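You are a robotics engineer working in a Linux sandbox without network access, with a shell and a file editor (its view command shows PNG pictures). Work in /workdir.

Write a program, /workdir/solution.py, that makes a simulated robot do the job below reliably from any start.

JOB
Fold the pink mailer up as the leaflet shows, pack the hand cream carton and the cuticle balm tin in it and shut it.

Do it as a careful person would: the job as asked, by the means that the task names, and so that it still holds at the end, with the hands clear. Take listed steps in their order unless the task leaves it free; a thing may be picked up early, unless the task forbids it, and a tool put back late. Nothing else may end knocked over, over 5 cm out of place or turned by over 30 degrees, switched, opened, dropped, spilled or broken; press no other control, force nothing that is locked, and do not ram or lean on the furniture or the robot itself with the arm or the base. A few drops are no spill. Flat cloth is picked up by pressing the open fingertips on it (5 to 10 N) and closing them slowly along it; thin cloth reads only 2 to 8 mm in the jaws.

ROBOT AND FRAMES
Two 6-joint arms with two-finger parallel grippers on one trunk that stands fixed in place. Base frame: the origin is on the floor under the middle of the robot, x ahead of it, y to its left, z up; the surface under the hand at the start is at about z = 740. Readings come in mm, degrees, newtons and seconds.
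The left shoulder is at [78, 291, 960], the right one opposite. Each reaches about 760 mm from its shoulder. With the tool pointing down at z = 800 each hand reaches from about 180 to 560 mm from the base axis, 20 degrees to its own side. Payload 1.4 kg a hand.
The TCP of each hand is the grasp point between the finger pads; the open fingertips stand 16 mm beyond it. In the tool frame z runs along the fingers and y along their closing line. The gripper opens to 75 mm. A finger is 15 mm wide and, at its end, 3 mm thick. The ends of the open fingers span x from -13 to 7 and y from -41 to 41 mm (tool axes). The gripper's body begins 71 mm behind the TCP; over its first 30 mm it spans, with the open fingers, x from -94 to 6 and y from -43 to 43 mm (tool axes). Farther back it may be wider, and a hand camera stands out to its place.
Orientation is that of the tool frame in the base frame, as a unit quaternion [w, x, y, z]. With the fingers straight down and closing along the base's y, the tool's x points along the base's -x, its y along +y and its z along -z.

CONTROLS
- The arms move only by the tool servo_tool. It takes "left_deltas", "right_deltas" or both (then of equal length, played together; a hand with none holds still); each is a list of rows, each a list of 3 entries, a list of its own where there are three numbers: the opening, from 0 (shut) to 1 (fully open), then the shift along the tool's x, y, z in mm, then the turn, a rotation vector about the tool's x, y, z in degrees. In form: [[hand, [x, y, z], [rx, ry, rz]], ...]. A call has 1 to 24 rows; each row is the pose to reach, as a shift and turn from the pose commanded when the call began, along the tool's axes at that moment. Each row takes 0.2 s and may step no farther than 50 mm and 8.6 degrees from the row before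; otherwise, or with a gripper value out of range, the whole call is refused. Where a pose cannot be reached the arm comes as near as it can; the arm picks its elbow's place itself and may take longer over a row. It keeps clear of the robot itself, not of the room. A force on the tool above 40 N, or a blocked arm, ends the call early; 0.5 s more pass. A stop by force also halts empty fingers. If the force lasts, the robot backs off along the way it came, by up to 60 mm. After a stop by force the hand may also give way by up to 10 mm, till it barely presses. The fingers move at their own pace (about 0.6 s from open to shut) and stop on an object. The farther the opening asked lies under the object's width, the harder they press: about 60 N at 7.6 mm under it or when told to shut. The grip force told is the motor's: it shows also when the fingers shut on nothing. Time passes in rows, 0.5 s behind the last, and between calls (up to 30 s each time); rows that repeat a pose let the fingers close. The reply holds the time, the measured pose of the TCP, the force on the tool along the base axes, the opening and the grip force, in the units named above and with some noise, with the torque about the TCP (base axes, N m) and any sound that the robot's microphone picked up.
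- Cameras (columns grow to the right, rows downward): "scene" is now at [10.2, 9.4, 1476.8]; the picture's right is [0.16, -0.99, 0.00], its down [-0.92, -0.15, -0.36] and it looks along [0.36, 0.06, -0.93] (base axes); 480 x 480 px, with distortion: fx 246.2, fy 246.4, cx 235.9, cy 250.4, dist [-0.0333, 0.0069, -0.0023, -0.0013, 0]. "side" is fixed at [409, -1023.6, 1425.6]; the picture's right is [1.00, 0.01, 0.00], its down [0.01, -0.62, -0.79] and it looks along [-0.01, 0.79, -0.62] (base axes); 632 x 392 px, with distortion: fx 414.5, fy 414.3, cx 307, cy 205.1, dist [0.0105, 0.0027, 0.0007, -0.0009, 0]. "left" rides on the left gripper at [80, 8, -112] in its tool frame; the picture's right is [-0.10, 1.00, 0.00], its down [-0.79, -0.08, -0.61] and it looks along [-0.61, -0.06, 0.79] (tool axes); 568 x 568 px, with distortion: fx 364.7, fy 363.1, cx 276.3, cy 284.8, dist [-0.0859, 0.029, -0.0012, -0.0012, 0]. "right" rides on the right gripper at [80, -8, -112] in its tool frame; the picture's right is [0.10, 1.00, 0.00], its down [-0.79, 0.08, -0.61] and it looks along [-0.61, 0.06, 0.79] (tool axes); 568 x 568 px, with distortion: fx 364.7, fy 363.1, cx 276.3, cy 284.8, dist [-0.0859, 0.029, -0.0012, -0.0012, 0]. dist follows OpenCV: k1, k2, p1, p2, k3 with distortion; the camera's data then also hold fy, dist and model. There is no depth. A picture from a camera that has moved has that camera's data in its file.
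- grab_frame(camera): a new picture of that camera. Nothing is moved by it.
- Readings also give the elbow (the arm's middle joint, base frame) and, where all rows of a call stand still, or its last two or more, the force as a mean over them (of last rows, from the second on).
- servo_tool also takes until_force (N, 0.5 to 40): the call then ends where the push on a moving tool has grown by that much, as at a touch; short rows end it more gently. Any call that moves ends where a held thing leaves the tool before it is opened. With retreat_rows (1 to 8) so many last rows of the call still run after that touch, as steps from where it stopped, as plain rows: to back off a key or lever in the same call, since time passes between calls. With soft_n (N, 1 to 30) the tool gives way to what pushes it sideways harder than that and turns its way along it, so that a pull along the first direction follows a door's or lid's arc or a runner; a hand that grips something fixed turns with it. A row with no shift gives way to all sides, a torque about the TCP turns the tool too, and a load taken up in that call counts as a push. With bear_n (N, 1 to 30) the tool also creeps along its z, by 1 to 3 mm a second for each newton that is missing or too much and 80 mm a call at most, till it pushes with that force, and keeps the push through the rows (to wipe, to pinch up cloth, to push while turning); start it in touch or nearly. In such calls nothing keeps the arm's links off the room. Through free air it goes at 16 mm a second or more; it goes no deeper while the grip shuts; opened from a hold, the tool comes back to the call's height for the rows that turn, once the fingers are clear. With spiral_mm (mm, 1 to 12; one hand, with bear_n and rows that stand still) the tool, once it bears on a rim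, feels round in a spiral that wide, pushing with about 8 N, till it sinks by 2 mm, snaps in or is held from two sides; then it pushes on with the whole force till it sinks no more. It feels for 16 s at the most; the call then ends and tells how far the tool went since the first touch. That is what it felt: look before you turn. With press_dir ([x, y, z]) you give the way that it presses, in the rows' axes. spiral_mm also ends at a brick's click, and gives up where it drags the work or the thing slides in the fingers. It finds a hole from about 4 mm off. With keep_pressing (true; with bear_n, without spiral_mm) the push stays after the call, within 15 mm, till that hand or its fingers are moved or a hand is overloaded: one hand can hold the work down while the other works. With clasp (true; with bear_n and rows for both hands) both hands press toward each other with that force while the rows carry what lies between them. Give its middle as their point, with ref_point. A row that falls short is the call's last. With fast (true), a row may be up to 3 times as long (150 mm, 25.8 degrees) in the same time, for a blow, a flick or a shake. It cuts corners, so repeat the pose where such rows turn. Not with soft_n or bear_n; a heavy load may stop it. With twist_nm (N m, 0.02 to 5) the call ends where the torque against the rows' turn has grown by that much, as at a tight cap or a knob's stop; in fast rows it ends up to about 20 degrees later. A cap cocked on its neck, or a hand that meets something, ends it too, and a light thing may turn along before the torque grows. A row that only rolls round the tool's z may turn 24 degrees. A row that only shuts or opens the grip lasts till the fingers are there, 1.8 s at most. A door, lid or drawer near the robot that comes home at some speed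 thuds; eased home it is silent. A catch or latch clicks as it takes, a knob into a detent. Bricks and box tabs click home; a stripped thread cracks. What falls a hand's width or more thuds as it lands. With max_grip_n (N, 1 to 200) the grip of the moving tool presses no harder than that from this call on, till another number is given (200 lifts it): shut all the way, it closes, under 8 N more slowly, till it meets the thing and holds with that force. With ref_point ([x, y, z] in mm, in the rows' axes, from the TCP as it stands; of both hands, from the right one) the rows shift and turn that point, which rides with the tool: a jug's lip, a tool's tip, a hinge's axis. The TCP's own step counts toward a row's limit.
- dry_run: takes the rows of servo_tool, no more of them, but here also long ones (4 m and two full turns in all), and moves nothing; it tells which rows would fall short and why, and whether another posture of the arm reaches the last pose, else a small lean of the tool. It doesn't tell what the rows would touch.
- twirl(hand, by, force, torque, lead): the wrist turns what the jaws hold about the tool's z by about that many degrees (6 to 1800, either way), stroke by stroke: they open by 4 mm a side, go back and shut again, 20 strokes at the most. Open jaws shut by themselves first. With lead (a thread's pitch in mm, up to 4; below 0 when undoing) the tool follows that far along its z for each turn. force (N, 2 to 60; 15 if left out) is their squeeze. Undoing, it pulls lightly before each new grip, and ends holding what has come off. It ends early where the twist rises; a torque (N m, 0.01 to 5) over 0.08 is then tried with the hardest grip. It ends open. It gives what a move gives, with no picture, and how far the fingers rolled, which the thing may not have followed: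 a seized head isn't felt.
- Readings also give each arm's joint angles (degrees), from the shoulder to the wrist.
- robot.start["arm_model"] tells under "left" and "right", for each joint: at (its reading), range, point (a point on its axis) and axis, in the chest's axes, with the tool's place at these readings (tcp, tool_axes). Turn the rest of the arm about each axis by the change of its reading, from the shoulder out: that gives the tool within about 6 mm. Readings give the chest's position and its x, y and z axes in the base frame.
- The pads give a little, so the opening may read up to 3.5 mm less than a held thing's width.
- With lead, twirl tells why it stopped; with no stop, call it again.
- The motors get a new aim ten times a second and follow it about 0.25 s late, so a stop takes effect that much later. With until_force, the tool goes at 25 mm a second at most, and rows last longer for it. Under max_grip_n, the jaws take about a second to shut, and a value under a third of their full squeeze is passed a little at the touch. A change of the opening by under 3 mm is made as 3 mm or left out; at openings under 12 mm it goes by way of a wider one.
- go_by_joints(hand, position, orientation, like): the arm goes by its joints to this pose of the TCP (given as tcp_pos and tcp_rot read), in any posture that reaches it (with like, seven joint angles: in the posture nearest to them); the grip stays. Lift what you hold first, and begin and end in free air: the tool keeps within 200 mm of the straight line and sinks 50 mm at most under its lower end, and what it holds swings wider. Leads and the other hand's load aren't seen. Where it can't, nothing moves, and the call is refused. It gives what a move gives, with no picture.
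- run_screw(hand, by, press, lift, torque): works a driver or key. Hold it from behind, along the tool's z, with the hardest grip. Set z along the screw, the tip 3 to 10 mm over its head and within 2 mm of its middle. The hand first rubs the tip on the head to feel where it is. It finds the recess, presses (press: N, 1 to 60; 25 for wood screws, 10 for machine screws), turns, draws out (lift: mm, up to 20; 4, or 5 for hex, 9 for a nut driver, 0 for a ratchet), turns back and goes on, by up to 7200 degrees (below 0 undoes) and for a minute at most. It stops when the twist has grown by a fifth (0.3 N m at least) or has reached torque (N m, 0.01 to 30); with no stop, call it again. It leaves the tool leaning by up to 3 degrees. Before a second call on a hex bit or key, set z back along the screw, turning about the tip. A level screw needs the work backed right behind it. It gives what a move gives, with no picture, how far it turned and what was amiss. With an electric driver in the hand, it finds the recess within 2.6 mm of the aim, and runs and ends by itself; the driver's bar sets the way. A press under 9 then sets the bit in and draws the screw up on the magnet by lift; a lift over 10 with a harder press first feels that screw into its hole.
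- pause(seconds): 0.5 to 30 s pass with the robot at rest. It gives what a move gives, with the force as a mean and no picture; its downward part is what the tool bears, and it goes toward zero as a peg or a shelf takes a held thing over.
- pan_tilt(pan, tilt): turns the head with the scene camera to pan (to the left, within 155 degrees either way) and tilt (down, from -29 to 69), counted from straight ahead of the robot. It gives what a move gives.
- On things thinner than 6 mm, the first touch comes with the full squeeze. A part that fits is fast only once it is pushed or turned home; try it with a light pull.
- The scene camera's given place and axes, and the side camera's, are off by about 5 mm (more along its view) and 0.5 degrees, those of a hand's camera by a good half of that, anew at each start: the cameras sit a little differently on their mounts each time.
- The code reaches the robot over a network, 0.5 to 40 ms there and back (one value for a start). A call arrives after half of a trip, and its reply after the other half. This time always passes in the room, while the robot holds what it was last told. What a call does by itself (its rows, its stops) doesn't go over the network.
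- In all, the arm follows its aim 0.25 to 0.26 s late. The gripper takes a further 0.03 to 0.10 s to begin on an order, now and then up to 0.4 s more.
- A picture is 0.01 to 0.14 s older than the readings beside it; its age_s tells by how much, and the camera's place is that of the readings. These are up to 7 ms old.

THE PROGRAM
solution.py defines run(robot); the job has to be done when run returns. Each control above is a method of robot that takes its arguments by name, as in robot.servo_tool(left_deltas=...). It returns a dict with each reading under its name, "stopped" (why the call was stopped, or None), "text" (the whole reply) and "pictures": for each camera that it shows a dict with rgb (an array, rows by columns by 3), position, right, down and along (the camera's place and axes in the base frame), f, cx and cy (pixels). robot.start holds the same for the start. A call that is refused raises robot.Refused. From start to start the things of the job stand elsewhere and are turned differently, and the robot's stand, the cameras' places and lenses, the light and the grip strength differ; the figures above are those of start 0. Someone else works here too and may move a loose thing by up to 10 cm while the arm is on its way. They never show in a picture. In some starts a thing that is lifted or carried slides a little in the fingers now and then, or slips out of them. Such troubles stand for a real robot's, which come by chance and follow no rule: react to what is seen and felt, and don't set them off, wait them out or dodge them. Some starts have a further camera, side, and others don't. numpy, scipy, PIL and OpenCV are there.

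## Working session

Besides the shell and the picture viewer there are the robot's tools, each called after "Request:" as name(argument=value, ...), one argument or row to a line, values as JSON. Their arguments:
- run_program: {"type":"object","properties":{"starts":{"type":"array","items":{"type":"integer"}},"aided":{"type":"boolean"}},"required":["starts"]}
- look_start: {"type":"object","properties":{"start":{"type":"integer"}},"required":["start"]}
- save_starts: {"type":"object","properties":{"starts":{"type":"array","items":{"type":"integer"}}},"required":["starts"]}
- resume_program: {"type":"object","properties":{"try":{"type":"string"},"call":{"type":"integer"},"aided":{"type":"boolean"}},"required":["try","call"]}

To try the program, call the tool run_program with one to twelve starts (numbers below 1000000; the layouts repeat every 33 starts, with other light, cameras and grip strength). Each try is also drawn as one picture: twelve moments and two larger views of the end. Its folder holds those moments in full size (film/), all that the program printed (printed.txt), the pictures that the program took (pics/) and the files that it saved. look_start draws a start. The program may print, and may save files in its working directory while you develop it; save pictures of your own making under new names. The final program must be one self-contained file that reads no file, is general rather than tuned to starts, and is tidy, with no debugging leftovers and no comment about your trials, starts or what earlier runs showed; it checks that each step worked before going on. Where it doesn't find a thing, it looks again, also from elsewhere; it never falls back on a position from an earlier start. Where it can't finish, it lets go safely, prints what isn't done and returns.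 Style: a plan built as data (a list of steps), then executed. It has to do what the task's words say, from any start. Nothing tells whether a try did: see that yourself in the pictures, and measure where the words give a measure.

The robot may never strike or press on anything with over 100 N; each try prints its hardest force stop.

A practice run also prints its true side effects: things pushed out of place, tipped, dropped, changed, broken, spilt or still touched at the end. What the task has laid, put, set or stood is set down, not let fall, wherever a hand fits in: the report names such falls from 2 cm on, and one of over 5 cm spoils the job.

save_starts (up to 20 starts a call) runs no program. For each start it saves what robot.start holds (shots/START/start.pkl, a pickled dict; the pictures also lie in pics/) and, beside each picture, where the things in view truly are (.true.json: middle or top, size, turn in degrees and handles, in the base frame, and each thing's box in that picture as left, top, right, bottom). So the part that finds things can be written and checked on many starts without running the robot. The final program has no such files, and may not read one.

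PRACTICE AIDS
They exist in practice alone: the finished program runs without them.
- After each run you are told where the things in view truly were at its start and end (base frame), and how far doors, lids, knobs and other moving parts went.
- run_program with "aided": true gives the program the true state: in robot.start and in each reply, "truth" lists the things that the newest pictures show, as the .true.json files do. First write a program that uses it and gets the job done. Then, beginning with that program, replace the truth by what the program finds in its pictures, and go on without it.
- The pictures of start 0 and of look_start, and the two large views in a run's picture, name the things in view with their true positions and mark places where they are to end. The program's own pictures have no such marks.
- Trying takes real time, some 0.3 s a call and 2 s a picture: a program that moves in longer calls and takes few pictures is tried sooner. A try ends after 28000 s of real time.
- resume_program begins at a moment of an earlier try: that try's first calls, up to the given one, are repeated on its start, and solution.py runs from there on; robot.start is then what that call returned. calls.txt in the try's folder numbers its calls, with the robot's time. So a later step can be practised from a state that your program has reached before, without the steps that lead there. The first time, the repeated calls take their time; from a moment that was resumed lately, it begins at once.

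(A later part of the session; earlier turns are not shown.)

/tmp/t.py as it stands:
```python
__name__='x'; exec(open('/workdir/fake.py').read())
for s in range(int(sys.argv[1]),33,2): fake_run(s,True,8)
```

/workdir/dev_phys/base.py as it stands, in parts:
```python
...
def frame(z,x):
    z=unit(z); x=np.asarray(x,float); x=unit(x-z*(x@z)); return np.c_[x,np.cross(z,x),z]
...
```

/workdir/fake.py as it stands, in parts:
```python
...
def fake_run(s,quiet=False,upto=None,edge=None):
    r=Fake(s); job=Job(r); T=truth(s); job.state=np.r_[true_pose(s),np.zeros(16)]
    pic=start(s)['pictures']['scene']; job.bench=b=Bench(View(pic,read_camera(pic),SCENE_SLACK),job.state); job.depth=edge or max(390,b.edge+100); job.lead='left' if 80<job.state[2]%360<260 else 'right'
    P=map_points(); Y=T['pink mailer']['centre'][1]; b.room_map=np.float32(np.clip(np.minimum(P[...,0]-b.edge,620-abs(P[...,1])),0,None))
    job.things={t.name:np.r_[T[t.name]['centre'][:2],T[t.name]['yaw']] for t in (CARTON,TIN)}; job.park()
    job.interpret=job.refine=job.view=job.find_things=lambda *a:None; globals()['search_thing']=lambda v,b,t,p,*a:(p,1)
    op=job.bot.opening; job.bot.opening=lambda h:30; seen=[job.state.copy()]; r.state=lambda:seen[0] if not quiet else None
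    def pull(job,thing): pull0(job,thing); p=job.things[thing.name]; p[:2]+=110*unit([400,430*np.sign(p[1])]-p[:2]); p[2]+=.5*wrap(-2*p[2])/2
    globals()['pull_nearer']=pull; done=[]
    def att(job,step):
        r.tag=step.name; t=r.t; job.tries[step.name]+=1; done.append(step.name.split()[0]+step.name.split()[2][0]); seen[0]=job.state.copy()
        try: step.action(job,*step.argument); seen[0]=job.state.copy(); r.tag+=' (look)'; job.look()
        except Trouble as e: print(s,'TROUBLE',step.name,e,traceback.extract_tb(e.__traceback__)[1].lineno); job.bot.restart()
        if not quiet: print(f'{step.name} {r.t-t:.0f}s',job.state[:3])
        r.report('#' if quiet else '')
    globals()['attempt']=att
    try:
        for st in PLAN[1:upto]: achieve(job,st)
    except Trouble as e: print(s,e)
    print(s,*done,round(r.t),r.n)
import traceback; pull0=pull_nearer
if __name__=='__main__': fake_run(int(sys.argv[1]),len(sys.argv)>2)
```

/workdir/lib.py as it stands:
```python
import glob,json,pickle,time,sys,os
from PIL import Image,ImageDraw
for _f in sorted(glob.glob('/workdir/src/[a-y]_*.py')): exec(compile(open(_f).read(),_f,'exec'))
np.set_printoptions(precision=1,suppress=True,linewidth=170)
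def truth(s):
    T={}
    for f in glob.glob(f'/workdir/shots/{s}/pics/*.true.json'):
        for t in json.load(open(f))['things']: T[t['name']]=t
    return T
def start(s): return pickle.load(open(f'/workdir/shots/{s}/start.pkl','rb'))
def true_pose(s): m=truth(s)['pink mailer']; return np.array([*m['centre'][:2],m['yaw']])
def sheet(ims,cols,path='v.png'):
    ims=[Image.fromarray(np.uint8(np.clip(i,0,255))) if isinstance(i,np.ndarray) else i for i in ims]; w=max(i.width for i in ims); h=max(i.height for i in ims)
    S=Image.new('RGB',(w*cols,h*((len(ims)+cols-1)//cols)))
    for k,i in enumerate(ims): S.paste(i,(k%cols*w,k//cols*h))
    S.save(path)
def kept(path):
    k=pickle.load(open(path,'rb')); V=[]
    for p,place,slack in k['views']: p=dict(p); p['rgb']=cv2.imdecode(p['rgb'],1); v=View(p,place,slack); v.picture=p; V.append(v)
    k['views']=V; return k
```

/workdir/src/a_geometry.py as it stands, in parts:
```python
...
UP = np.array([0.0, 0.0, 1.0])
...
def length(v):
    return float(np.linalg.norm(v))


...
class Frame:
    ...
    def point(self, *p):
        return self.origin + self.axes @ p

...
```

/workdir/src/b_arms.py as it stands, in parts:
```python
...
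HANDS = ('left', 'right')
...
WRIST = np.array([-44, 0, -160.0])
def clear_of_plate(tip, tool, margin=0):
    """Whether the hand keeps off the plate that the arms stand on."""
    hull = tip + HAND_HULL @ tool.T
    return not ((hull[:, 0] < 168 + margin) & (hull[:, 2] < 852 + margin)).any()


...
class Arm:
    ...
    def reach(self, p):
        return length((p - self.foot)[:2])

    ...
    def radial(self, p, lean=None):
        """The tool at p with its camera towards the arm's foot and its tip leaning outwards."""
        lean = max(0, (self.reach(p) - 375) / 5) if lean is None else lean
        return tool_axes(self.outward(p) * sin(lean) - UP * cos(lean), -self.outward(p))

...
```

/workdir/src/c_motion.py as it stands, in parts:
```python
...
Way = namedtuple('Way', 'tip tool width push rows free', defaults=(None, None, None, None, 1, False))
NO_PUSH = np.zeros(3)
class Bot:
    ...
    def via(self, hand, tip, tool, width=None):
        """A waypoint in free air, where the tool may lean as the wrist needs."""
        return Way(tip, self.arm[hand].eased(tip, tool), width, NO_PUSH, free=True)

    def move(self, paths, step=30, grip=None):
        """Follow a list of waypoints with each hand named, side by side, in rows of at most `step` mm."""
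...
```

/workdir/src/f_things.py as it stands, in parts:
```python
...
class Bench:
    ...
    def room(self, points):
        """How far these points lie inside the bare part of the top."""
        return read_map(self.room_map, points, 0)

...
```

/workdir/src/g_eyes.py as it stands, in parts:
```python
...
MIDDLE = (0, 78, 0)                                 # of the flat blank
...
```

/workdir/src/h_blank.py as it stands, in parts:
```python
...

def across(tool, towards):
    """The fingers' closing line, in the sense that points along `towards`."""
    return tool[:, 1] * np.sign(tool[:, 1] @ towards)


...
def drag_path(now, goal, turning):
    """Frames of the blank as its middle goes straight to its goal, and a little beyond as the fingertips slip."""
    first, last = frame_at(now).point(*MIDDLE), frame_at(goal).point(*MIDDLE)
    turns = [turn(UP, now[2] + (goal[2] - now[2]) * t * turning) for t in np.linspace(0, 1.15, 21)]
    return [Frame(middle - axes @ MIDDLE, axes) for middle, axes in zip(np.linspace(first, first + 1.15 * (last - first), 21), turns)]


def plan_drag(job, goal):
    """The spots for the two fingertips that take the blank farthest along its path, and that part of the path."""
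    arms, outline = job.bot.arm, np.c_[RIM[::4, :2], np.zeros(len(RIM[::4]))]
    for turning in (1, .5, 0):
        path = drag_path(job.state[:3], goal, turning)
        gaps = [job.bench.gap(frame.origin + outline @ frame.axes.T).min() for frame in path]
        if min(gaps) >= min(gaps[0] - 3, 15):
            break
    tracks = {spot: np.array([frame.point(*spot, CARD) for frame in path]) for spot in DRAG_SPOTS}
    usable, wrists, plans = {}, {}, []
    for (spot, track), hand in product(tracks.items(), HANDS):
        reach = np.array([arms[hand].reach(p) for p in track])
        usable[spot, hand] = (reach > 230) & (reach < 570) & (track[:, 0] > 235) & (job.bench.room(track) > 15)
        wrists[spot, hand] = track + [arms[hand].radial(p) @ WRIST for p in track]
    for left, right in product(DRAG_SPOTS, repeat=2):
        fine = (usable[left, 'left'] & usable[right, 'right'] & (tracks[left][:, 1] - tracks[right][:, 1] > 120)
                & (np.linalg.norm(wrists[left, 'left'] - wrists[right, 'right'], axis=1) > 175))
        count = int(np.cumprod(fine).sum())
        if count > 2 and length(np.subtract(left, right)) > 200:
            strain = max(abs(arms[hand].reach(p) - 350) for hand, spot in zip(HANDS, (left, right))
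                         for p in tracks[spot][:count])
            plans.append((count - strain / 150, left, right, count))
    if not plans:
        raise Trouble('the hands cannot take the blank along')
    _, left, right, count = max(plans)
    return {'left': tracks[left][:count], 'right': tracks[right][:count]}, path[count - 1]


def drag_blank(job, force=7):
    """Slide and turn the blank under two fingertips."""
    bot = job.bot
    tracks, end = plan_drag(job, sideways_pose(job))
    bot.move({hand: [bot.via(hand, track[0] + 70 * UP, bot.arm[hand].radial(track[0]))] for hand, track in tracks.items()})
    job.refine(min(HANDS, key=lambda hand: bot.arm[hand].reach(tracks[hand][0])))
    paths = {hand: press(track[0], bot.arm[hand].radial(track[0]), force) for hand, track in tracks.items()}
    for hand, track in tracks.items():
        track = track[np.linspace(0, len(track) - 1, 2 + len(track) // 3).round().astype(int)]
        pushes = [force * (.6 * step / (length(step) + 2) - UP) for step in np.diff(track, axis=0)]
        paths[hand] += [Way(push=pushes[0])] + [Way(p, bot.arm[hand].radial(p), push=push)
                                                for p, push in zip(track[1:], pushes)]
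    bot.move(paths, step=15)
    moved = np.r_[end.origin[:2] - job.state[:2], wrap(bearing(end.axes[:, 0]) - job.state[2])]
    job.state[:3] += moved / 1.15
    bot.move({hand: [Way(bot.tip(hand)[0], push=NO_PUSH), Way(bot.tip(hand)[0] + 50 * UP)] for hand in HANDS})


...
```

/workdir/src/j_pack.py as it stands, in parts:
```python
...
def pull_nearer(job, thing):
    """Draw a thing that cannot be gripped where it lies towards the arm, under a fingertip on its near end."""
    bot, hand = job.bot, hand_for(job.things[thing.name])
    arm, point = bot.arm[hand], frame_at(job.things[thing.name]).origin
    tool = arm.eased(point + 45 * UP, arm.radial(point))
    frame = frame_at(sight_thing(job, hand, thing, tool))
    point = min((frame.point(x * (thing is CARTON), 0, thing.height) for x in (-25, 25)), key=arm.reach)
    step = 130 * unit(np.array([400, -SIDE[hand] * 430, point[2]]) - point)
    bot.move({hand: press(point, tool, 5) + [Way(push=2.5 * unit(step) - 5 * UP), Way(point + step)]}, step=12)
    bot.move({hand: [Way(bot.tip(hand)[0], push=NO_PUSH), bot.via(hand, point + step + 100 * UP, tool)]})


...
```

```bash
cd /workdir; python3 - <<'E'
p='/workdir/src/b_arms.py'; s=open(p).read()
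s=s.replace("lean = max(0, (self.reach(p) - 375) / 5)","lean = max(-10, (self.reach(p) - 375) / 5)")
open(p,'w').write(s)
p='/workdir/src/h_blank.py'; s=open(p).read()
s=s.replace("""    for turning in (1, .5, 0):
        path = drag_path(job.state[:3], goal, turning)
        gaps = [job.bench.gap(frame.origin + outline @ frame.axes.T).min() for frame in path]
        if min(gaps) >= min(gaps[0] - 3, 15):
            break
""","""    for turning in (1, .5, 0):
        path = drag_path(job.state[:3], goal, turning)
        gaps = [job.bench.gap(frame.origin + outline @ frame.axes.T).min() for frame in path]
        if min(gaps) >= min(gaps[0] - 3, 15) or length(path[0].point(*MIDDLE) - path[-1].point(*MIDDLE)) < 25:
            break
""")
s=s.replace("""        reach = np.array([arms[hand].reach(p) for p in track])
        usable[spot, hand] = (reach > 230) & (reach < 570) & (track[:, 0] > 235) & (job.bench.room(track) > 15)
        wrists[spot, hand] = track + [arms[hand].radial(p) @ WRIST for p in track]
""","""        tools = np.array([arms[hand].radial(p) for p in track])
        usable[spot, hand] = (job.bench.room(track) > 15) & [230 < arms[hand].reach(p) < 570 and p[0] > 235
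                                                             and clear_of_plate(p, tool, 8) for p, tool in zip(track, tools)]
        wrists[spot, hand] = track + tools @ WRIST
""")
s=s.replace("bot.move({hand: [Way(bot.tip(hand)[0], push=NO_PUSH), Way(bot.tip(hand)[0] + 50 * UP)] for hand in HANDS})","bot.move({hand: rise(bot, hand, 50) for hand in HANDS})")
s=s.replace('''def across(''','''def rise(bot, hand, by):
    """Waypoints that stop pushing where the fingertips have got to, and lift them."""
    tip = np.r_[bot.tip(hand)[0][:2], bot.aim[hand][0][2]]
    return [Way(tip, push=NO_PUSH), Way(tip + by * UP)]


def across(''')
open(p,'w').write(s)
p='/workdir/src/j_pack.py'; s=open(p).read()
s=s.replace("[Way(bot.tip(hand)[0], push=NO_PUSH), bot.via(hand, point + step + 100 * UP, tool)]","rise(bot, hand, 25) + [bot.via(hand, point + step + 100 * UP, tool)]")
open(p,'w').write(s)
E
sed -i 's/^import traceback; pull0=pull_nearer/import traceback; pull0=pull_nearer; Arm.give=lambda s,q,p:np.zeros(6)/; s/^    job.things={/    b.gap_map[:int(560\/4)]=np.maximum(b.gap_map[:int(560\/4)],20); b.gap_map[:,int(800\/4):]=np.maximum(b.gap_map[:,int(800\/4):],20)\n    job.things={/' fake.py
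(python3 /tmp/t.py 0 > /tmp/a0 2>&1 &  python3 /tmp/t.py 1 > /tmp/a1 2>&1; wait); cat /tmp/a0 /tmp/a1 | uniq | grep 'TROUBLE\|~~\|could\|layb layb' | cut -c1-150;  python3 fake.py 32 2>&1 | sed 's/ finger\/[A-Za-z]* -*[0-9]*//g' | grep '~~.*[0-9]' | cut -c1-200
```

```text
0 puth putc layb layb liftf liftt raisef turnb turnb 209 97
2 putc layb layb liftf liftt raisef turnb turnb 184 75
18 puth putc layb layb liftf liftt raisef turnb turnb 208 98
24 puth putc layb layb liftf liftt raisef turnb turnb 208 97
26 putc layb layb liftf liftt raisef turnb turnb 180 75
28 puth layb layb liftf liftt raisef putc turnb turnb 198 80
1 puth layb layb liftf liftt raisef putc turnb turnb 211 98
7 puth putc layb layb liftf liftt raisef turnb turnb 207 96
11 puth layb layb liftf liftt raisef putc turnb turnb 211 98
15 puth putc layb layb liftf liftt raisef turnb turnb 209 97
19 puth layb layb liftf liftt raisef turnb turnb 183 75
23 puth putc layb layb liftf liftt raisef turnb turnb 207 97
27 puth puth layb layb liftf liftt raisef turnb turnb 196 79
29 puth puth putc layb layb liftf liftt raisef turnb turnb 229 103
  ~~ raise the front and the back wall r rail/front 3
  ~~ turn the box to face the robot r cam/tuck -1
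  ~~ fold the left ears in l bar/LFE -1 rail/LFE 2
  ~~ fold the right ears in l rail/LFE 2
  ~~ fold the right ears in ## r plate 0
  ~~ fold the right ears in r bar/RFE 1 rail/RFE 4
  ~~ set the walls upright r rail/RFE 2
  ~~ set the walls upright l bar/LW -3 rail/LW -0
  ~~ roll the left side in r rail/RFE 3
  ~~ roll the left side in ## wrists 140
  ~~ roll the left side in l rail/LFE 2
  ~~ roll the right side in l rail/LT 1 rail/LFE 3 rail/LO 3 rail/LI 2
  ~~ roll the right side in ## wrists 140
  ~~ roll the right side in r rail/RFE 2
  ~~ pack the hand cream carton l bar/LFE 1 bar/LT 0 bar/LI -1
  ~~ pack the cuticle balm tin r bar/RFE 3 bar/RT 1 bar/RI 0
  ~~ fold the left wing ## cam/housing 5
  ~~ fold the right wing l rail/LW 0
  ~~ shut the lid l rail/tuck 3 bar/tuck -3
```

```bash
cd /workdir; ls; wc -l src/*
```

```text
dev
dev_phys
e1.py
fake.py
fk.py
go.sh
lib.py
mk.sh
mont.py
ov.py
ov0.png
ov1.png
ov2.png
pics
runs
shots
solution.py
src
start0
v.png
v2.png
  110 src/a_geometry.py
  155 src/b_arms.py
  151 src/c_motion.py
  104 src/d_mailer.py
  230 src/e_vision.py
   62 src/f_things.py
  157 src/g_eyes.py
  192 src/h_blank.py
  170 src/i_tray.py
  154 src/j_pack.py
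  126 src/k_lid.py
   88 src/y_plan.py
   25 src/z_dev.py
 1724 total
```

```bash
cd /workdir; cat src/a_geometry.py src/b_arms.py src/c_motion.py
```

```text
"""Fold the pink mailer, pack the hand cream carton and the cuticle balm tin in it, and shut it.

Lengths are in mm, angles in degrees and forces in N. The mailer's own axes are u (to the right, seen from its
front), v (towards the lid) and z (up from the table). The mailer is tracked as rigid panels joined by creases.
PLAN, at the end of this file, lists the steps, each with a test; the first step whose test fails is done next.
"""
import re
from collections import Counter, namedtuple
from contextlib import suppress
from functools import partial
from itertools import product

import cv2
import numpy as np
from scipy.spatial.transform import Rotation

# ======================================================================================================= geometry

TABLE = 740.0
UP = np.array([0.0, 0.0, 1.0])


class Trouble(Exception):
    """A step cannot go on as it was planned."""


def sin(angle):
    return np.sin(np.radians(angle))


def cos(angle):
    return np.cos(np.radians(angle))


def wrap(angle):
    return (angle + 180) % 360 - 180


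def length(v):
    return float(np.linalg.norm(v))


def unit(v):
    return np.asarray(v, float) / length(v)


def bearing(v):
    return np.degrees(np.arctan2(v[1], v[0]))


def heading(angle):
    return np.array([cos(angle), sin(angle), 0.0])


def skew(a):
    return np.array([[0, -a[2], a[1]], [a[2], 0, -a[0]], [-a[1], a[0], 0]])


def turn(axis, angle):
    k = skew(axis)
    return np.eye(3) + sin(angle) * k + (1 - cos(angle)) * k @ k


def from_rotvec(v):
    return Rotation.from_rotvec(v).as_matrix()


def to_rotvec(matrix):
    return Rotation.from_matrix(matrix).as_rotvec()


def angle_between(a, b):
    return np.degrees(length(to_rotvec(a.T @ b)))


def nearest_rotation(matrix):
    u, _, v = np.linalg.svd(matrix)
    return u @ v


def tool_axes(z, x):
    """The tool's axes with the fingers along z and the camera as nearly towards x as can be."""
    z = unit(z)
    x = unit(x - z * np.dot(x, z))
    return np.c_[x, np.cross(z, x), z]


class Frame:
    """Axes that stand on the table."""

    def __init__(self, origin, axes):
        self.origin, self.axes = origin, axes

    def point(self, *p):
        return self.origin + self.axes @ p

    def vector(self, *v):
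        return self.axes @ v

    def local(self, p):
        return (p - self.origin) @ self.axes

    def tool(self, z, x):
        return tool_axes(self.axes @ z, self.axes @ x)


def frame_at(pose):
    return Frame(np.array([pose[0], pose[1], TABLE]), turn(UP, pose[2]))


# =========================================================================================================== arms

HANDS = ('left', 'right')
OTHER = {'left': 'right', 'right': 'left'}
SIDE = {'left': -1, 'right': 1}                     # the sign of u on a hand's side, with the lid away from the robot
JOINTS = [0, 1, 3, 4, 5, 6]                         # of the seven readings, those that move
TIP = np.array([0, 0, 16.0])                        # from the TCP to the fingertips
STIFFNESS = np.array([80, 80, 80, 10, 10, 10.0])    # N m per radian
FRICTION = np.array([.24, .8, .5, .35, .42, .42])   # how far a joint trails its command
TRAIL = FRICTION + [.12, 0, 0, 0, 0, 0]             # the same, with the play of the first joint
BIAS = np.array([0, 0, -.1, 0, 0, 0])
LEVER = 300.0                                       # turns of a camera are counted in mm at this distance

# What calibration finds: joint offsets, sag per N m, play, base shift, base tilt, camera shift, camera turn.
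CAL_MEAN = np.r_[np.zeros(6), 0, .04, .06, .27, .27, 0, .12, .05, .05, .22, .15, .05, 0, 0, 0, 0, -.5, 0, np.zeros(6)]
CAL_SIGMA = np.r_[.8, .6, .6, 1.5, 1.5, 1.5, 1e-3, .03, .05, .15, .15, 1e-3, .07, .05, .05, .15, .15, .15,
                  1.5, 1.5, 1.5, .3, .7, .05, 3.5, 2.5, 4, .3, .3, .3]

# Points round the hand, from the fingertips in the tool's axes: camera, rails and wrist.
HAND_HULL = np.array([[80 + x, y, z - 128] for x in (-20, 20) for y in (-20, 20) for z in (-20, 20)]
                     + [[x, y, z] for x in (-94, 6) for y in (-50, 50) for z in (-80, -110)]
                     + [[x, y, -210] for x in (-84, -4) for y in (-40, 40)] + [[0, 0, 0]], float)
WRIST = np.array([-44, 0, -160.0])


def clear_of_plate(tip, tool, margin=0):
    """Whether the hand keeps off the plate that the arms stand on."""
    hull = tip + HAND_HULL @ tool.T
    return not ((hull[:, 0] < 168 + margin) & (hull[:, 2] < 852 + margin)).any()


def read_pose(readings, hand):
    w, x, y, z = readings[hand + '_tcp_rot']
    return np.array(readings[hand + '_tcp_pos']), Rotation.from_quat([x, y, z, w]).as_matrix()


def read_camera(picture):
    return np.array(picture['position']), nearest_rotation(np.c_[picture['right'], picture['down'], picture['along']])


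class Arm:
    """One arm's kinematics: as its motors read them, and as they truly are."""

    def __init__(self, start, hand):
        model, chest, axes = start['arm_model'][hand], np.array(start['chest position']), np.array(start['chest axes'])
        self.at, self.range = np.array(model['at'])[JOINTS], np.array(model['range'])[JOINTS]
        self.points = np.array(model['point'])[JOINTS] @ axes + chest
        self.axes = np.array([unit(a) for a in np.array(model['axis'])[JOINTS]]) @ axes
        self.tcp, self.tool = model['tcp'] @ axes + chest, nearest_rotation((model['tool_axes'] @ axes).T)
        self.foot = self.points[0] * [1, 1, 0]
        self.cal = CAL_MEAN.copy()

    def chain(self, q):
        """The TCP, the tool's axes, and each joint's point and axis."""
        rot, shift, points, axes = np.eye(3), np.zeros(3), [], []
        for point, axis, angle in zip(self.points, self.axes, q - self.at):
            points.append(rot @ point + shift)
            axes.append(rot @ axis)
            rot = rot @ turn(axis, angle)
            shift = points[-1] - rot @ point
        return rot @ self.tcp + shift, rot @ self.tool, np.array(points), np.array(axes)

    def pose(self, q):
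        return self.chain(q)[:2]

    def clip(self, q, margin=.5):
        return np.clip(q, self.range[:, 0] + margin, self.range[:, 1] - margin)

    def inverse(self, tcp, tool, q, margin=0):
        for _ in range(40):
            p, rot, points, axes = self.chain(q)
            error = np.r_[tcp - p, 150 * to_rotvec(tool @ rot.T)]
            if length(error) < .05:
                break
            jac = np.r_[np.cross(axes, p - points).T, 150 * axes.T]
            step = np.degrees(np.linalg.solve(jac.T @ jac + 30 * np.eye(6), jac.T @ error))
            q = self.clip(q + step * min(1, 25 / np.abs(step).max()), margin)
        return q, length(error)

    def gravity(self, q):
        """The torque of the arm's own weight on each joint."""
        p, rot, points, axes = self.chain(q)
        centres = np.array([points[1:3].mean(0), points[2:4].mean(0), points[4], points[5], p + rot @ [-40, 0, -90]])
        masses, torque = np.array([1.3, 1.0, .45, .4, .7]), np.zeros(6)
        for j in range(1, 6):
            moment = masses[j - 1:] @ (centres[j - 1:] - points[j])
            torque[j] = 9.81e-3 * (moment[0] * axes[j, 1] - moment[1] * axes[j, 0])
        return torque

    def true_chain(self, q, lag=0):
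        """As chain, with offsets, sag and play; lag tells on which side of its play the first joint rests."""
        load, cal = self.gravity(q), self.cal
        play = np.r_[-lag, np.tanh(load[1:] / .1)]
        p, rot, points, axes = self.chain(q + cal[:6] + cal[6:12] * load + cal[12:18] * play)
        tilt, base = from_rotvec(np.radians(cal[21:24])), self.points[0]
        shift = base + cal[18:21] - tilt @ base
        return tilt @ p + shift, tilt @ rot, points @ tilt.T + shift, axes @ tilt.T, load, play

    def solve(self, tip, tool, q=None):
        """The readings at which the fingertips truly have this pose, with the elbow bent and the hand clear of the
        robot; None if there are none."""
        if q is None:
            q = np.array([-bearing(tip - self.foot), 45, 75, 45, 90, 0.0])
        tcp = tip - tool @ TIP
        q, error = self.inverse(tcp, tool, q)
        for _ in range(2):
            (p, rot), (true_p, true_rot) = self.pose(q), self.true_chain(q)[:2]
            q, error = self.inverse(tcp + p - true_p, tool @ true_rot.T @ rot, q, 1.5)
        from_shoulder = np.linalg.norm(tip + HAND_HULL @ tool.T - self.chain(q)[2][1], axis=1).min()
        return q if error < 1 and q[2] > 30 and from_shoulder > 80 and clear_of_plate(tip, tool) else None

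    def between(self, first, last, t):
        """A posture on the way from one to another, raised where the joints alone would let the hand dip."""
        q = first + (last - first) * t
        p, tool = self.pose(q)
        dip = (1 - t) * self.pose(first)[0][2] + t * self.pose(last)[0][2] - p[2]
        return self.inverse(p + dip * UP, tool, q, 1.5)[0] if dip > 1 else q

    def give(self, q, push):
        """How far the soft joints give way under a force and torque at the fingertips."""
        p, rot, points, axes = self.chain(q)
        return np.degrees(np.c_[np.cross(axes, p + rot @ TIP - points) / 1000, axes] @ push / STIFFNESS)

    def camera(self, q, lag, mount):
        """The true place of the hand's camera, and how it changes with the calibration."""
        p, rot, points, axes, load, play = self.true_chain(q, lag)
        at = p + rot @ (mount[0] + self.cal[24:27])
        look = rot @ from_rotvec(np.radians(self.cal[27:30])) @ mount[1]
        degree, zero = np.pi / 180, np.zeros((3, 3))
        joints = np.r_[np.cross(axes, at - points).T, LEVER * axes.T] * degree
        tilt = np.r_[-skew(at - self.points[0]), LEVER * np.eye(3)] * degree
        return (at, look), np.c_[joints, joints * load, joints * play, np.r_[np.eye(3), zero], tilt,
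                                 np.r_[rot, zero], np.r_[zero, LEVER * degree * rot]]

    def reach(self, p):
        return length((p - self.foot)[:2])

    def outward(self, p):
        return unit((p - self.foot) * [1, 1, 0])

    def radial(self, p, lean=None):
        """The tool at p with its camera towards the arm's foot and its tip leaning outwards."""
        lean = max(-10, (self.reach(p) - 375) / 5) if lean is None else lean
        return tool_axes(self.outward(p) * sin(lean) - UP * cos(lean), -self.outward(p))

    def eased(self, p, tool):
        """The tool, leaned outwards as far as the wrist needs at p."""
        for lean in range(0, 70, 3):
            leaned = turn(np.cross(self.outward(p), UP), lean) @ tool
            q = self.solve(p, leaned)
            if q is not None and q[3] < 82:
                return leaned
        return tool


# ========================================================================================================= motion

# A waypoint of the fingertips. What is left out stays as it is. push is the force (and torque) that the hand is to
# exert there, rows the least number of rows to take, and free makes the arm go there by its joints.
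Way = namedtuple('Way', 'tip tool width push rows free', defaults=(None, None, None, None, 1, False))
NO_PUSH = np.zeros(3)


class Bot:
    """Moves the fingertips along waypoints, making up for the joints' softness and friction."""

    def __init__(self, robot):
        self.robot, self.readings = robot, dict(robot.start)
        self.arm = {hand: Arm(robot.start, hand) for hand in HANDS}
        self.width = {hand: min(75, self.opening(hand)) for hand in HANDS}
        self.sent, self.sent_q, self.aim, self.aim_q, self.loaded_q, self.push, self.sense = ({} for _ in range(7))
        self.clicks, self.carrying = 0, False
        self.restart()

    def restart(self):
        """Take the measured poses as the commanded ones, as the robot does after a stop."""
        for hand in HANDS:
            self.sent[hand] = read_pose(self.readings, hand)
            self.sent_q[hand] = self.aim_q[hand] = self.loaded_q[hand] = self.joints(hand)
            self.aim[hand], self.push[hand], self.sense[hand] = self.tip(hand), np.zeros(6), np.zeros(6)

    def call(self, control, **arguments):
        try:
            reply = getattr(self.robot, control)(**arguments)
        except self.robot.Refused as refusal:
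            raise Trouble(f'{control} was refused: {refusal}')
        self.readings.update(reply)
        self.clicks += reply['text'].count('click')
        return reply

    def wait(self, seconds):
        self.call('pause', seconds=seconds)

    def opening(self, hand):
        return self.readings[hand + '_gripper_width']

    def joints(self, hand):
        """The joint angles, made finer than their readings by the TCP's pose."""
        rough = np.array(self.readings[hand + '_joint angles'])[JOINTS]
        return self.arm[hand].inverse(*read_pose(self.readings, hand), rough, margin=-5)[0]

    def posture(self, hand):
        q = self.joints(hand)
        return q, np.clip((self.sent_q[hand] - q)[0] / .15, -1, 1)

    def tip(self, hand):
        p, tool = self.arm[hand].true_chain(*self.posture(hand))[:2]
        return p + tool @ TIP, tool

    def via(self, hand, tip, tool, width=None):
        """A waypoint in free air, where the tool may lean as the wrist needs."""
        return Way(tip, self.arm[hand].eased(tip, tool), width, NO_PUSH, free=True)

    def move(self, paths, step=30, grip=None):
        """Follow a list of waypoints with each hand named, side by side, in rows of at most `step` mm."""
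        saved = [dict(d) for d in (self.aim, self.aim_q, self.loaded_q, self.push, self.sense, self.width)]
        rows = {hand: [] for hand in paths}
        try:
            for k in range(max(map(len, paths.values()))):
                ways = {hand: self.completed(hand, path[k] if k < len(path) else Way()) for hand, path in paths.items()}
                count = max(self.rows_needed(hand, way, step) for hand, way in ways.items())
                for hand, way in ways.items():
                    rows[hand] += self.rows_to(hand, way, count)
        except Trouble:
            self.aim, self.aim_q, self.loaded_q, self.push, self.sense, self.width = saved
            raise
        self.send(rows, **({} if grip is None else {'max_grip_n': grip}))

    def completed(self, hand, way):
        now = (*self.aim[hand], self.width[hand], self.push[hand])
        tip, tool, width, push = (old if new is None else new for old, new in zip(now, way))
        return way._replace(tip=tip, tool=tool, width=width, push=np.r_[push, np.zeros(6 - len(push))])

    def rows_needed(self, hand, way, step):
        tip, tool = self.aim[hand]
        motion = max(length(way.tip - tip) / step, angle_between(tool, way.tool) / min(6, step / 3))
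        return max(way.rows, int(np.ceil(motion + length((way.push - self.push[hand])[:3]) / 5 - 1e-6)))

    def rows_to(self, hand, way, count):
        arm, rows = self.arm[hand], []
        (tip, tool), first, width, push = self.aim[hand], self.aim_q[hand], self.width[hand], self.push[hand]
        last = arm.solve(way.tip, way.tool) if way.free else first
        for t in np.arange(1, count + 1) / count:
            aim = tip + (way.tip - tip) * t, tool @ from_rotvec(t * to_rotvec(tool.T @ way.tool))
            q = arm.between(first, last, t) if way.free and last is not None else arm.solve(*aim, self.aim_q[hand])
            if q is None or last is None:
                raise Trouble(f'the {hand} hand cannot reach {way.tip.round()}')
            self.width[hand], self.push[hand] = width + (way.width - width) * t, push + (way.push - push) * t
            loaded = q + arm.give(q, self.push[hand])
            self.sense[hand] = np.clip(self.sense[hand] + (loaded - self.loaded_q[hand]) / .25, -1, 1)
            self.aim[hand], self.aim_q[hand], self.loaded_q[hand] = aim, q, loaded
            rows.append((arm.clip(loaded + BIAS + TRAIL * self.sense[hand]), self.width[hand]))
        return rows

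    def within_limits(self, rows):
        """The rows, split where they step farther than servo_tool allows."""
        out, last = {hand: [] for hand in rows}, dict(self.sent_q)
        for row in zip(*rows.values()):
            ends = [(self.arm[hand].pose(last[hand]), self.arm[hand].pose(q)) for hand, (q, _) in zip(rows, row)]
            parts = 1 + int(max(max(length(a[0] - b[0]) / 46, angle_between(a[1], b[1]) / 8) for a, b in ends))
            for hand, (q, width) in zip(rows, row):
                out[hand] += [(last[hand] + (q - last[hand]) * k / parts, width) for k in range(1, parts + 1)]
                last[hand] = q
        return out

    def send(self, rows, **options):
        """Send rows of (joint angles, opening). A grip that only eases off a flap does not end the move."""
        while any(rows.values()):
            rows, deltas = self.within_limits(rows), {}
            for hand in rows:
                tcp, tool = self.sent[hand]
                deltas[hand + '_deltas'] = []
                for q, width in rows[hand][:24]:
                    p, rot = self.arm[hand].pose(q)
                    self.sent[hand], self.sent_q[hand] = (p, rot), q
                    deltas[hand + '_deltas'].append([float(np.clip(width / 75, 0, 1)), ((p - tcp) @ tool).tolist(),
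                                                     np.degrees(to_rotvec(tool.T @ rot)).tolist()])
            reply, done = self.call('servo_tool', **deltas, **options), 24
            if reply['stopped'] and (self.carrying or 'left the tool' not in reply['stopped']):
                self.restart()
                raise Trouble(reply['stopped'])
            if 'out of reach' in reply['text']:
                self.restart()
                raise Trouble('an arm fell short of its pose')
            if reply['stopped']:
                count, row = max(map(len, rows.values())), re.search(r'in row (\d+)', reply['text'])
                rows = {hand: rows.get(hand) or [(self.sent_q[hand], self.width[hand])] * count for hand in HANDS}
                done = min(count, int(row.group(1)) if row else 24) - 1
                for hand in HANDS:
                    self.sent[hand], self.sent_q[hand] = read_pose(self.readings, hand), self.joints(hand)
            rows = {hand: hand_rows[max(0, done):] for hand, hand_rows in rows.items()}

    def settle(self, hand):
        """Nudge the joints that friction has left short of their aim."""
        for _ in range(4):
            if length(self.tip(hand)[0] - self.aim[hand][0]) < 1.2:
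                return
            q, lag = self.posture(hand)
            error, pull = self.aim_q[hand] - q, self.sent_q[hand] - q - BIAS
            error[0] += lag * self.arm[hand].cal[12]
            lead = np.where(error * pull > 0, np.maximum(np.abs(pull), .7 * FRICTION), .8 * FRICTION) * np.sign(error)
            off = np.abs(error) > [.08, .1, .12, .2, .2, .4]
            self.sense[hand] = np.where(off, np.sign(error), self.sense[hand])
            self.send({hand: [(np.where(off, q + error + lead + BIAS, self.sent_q[hand]), self.width[hand])]})
```

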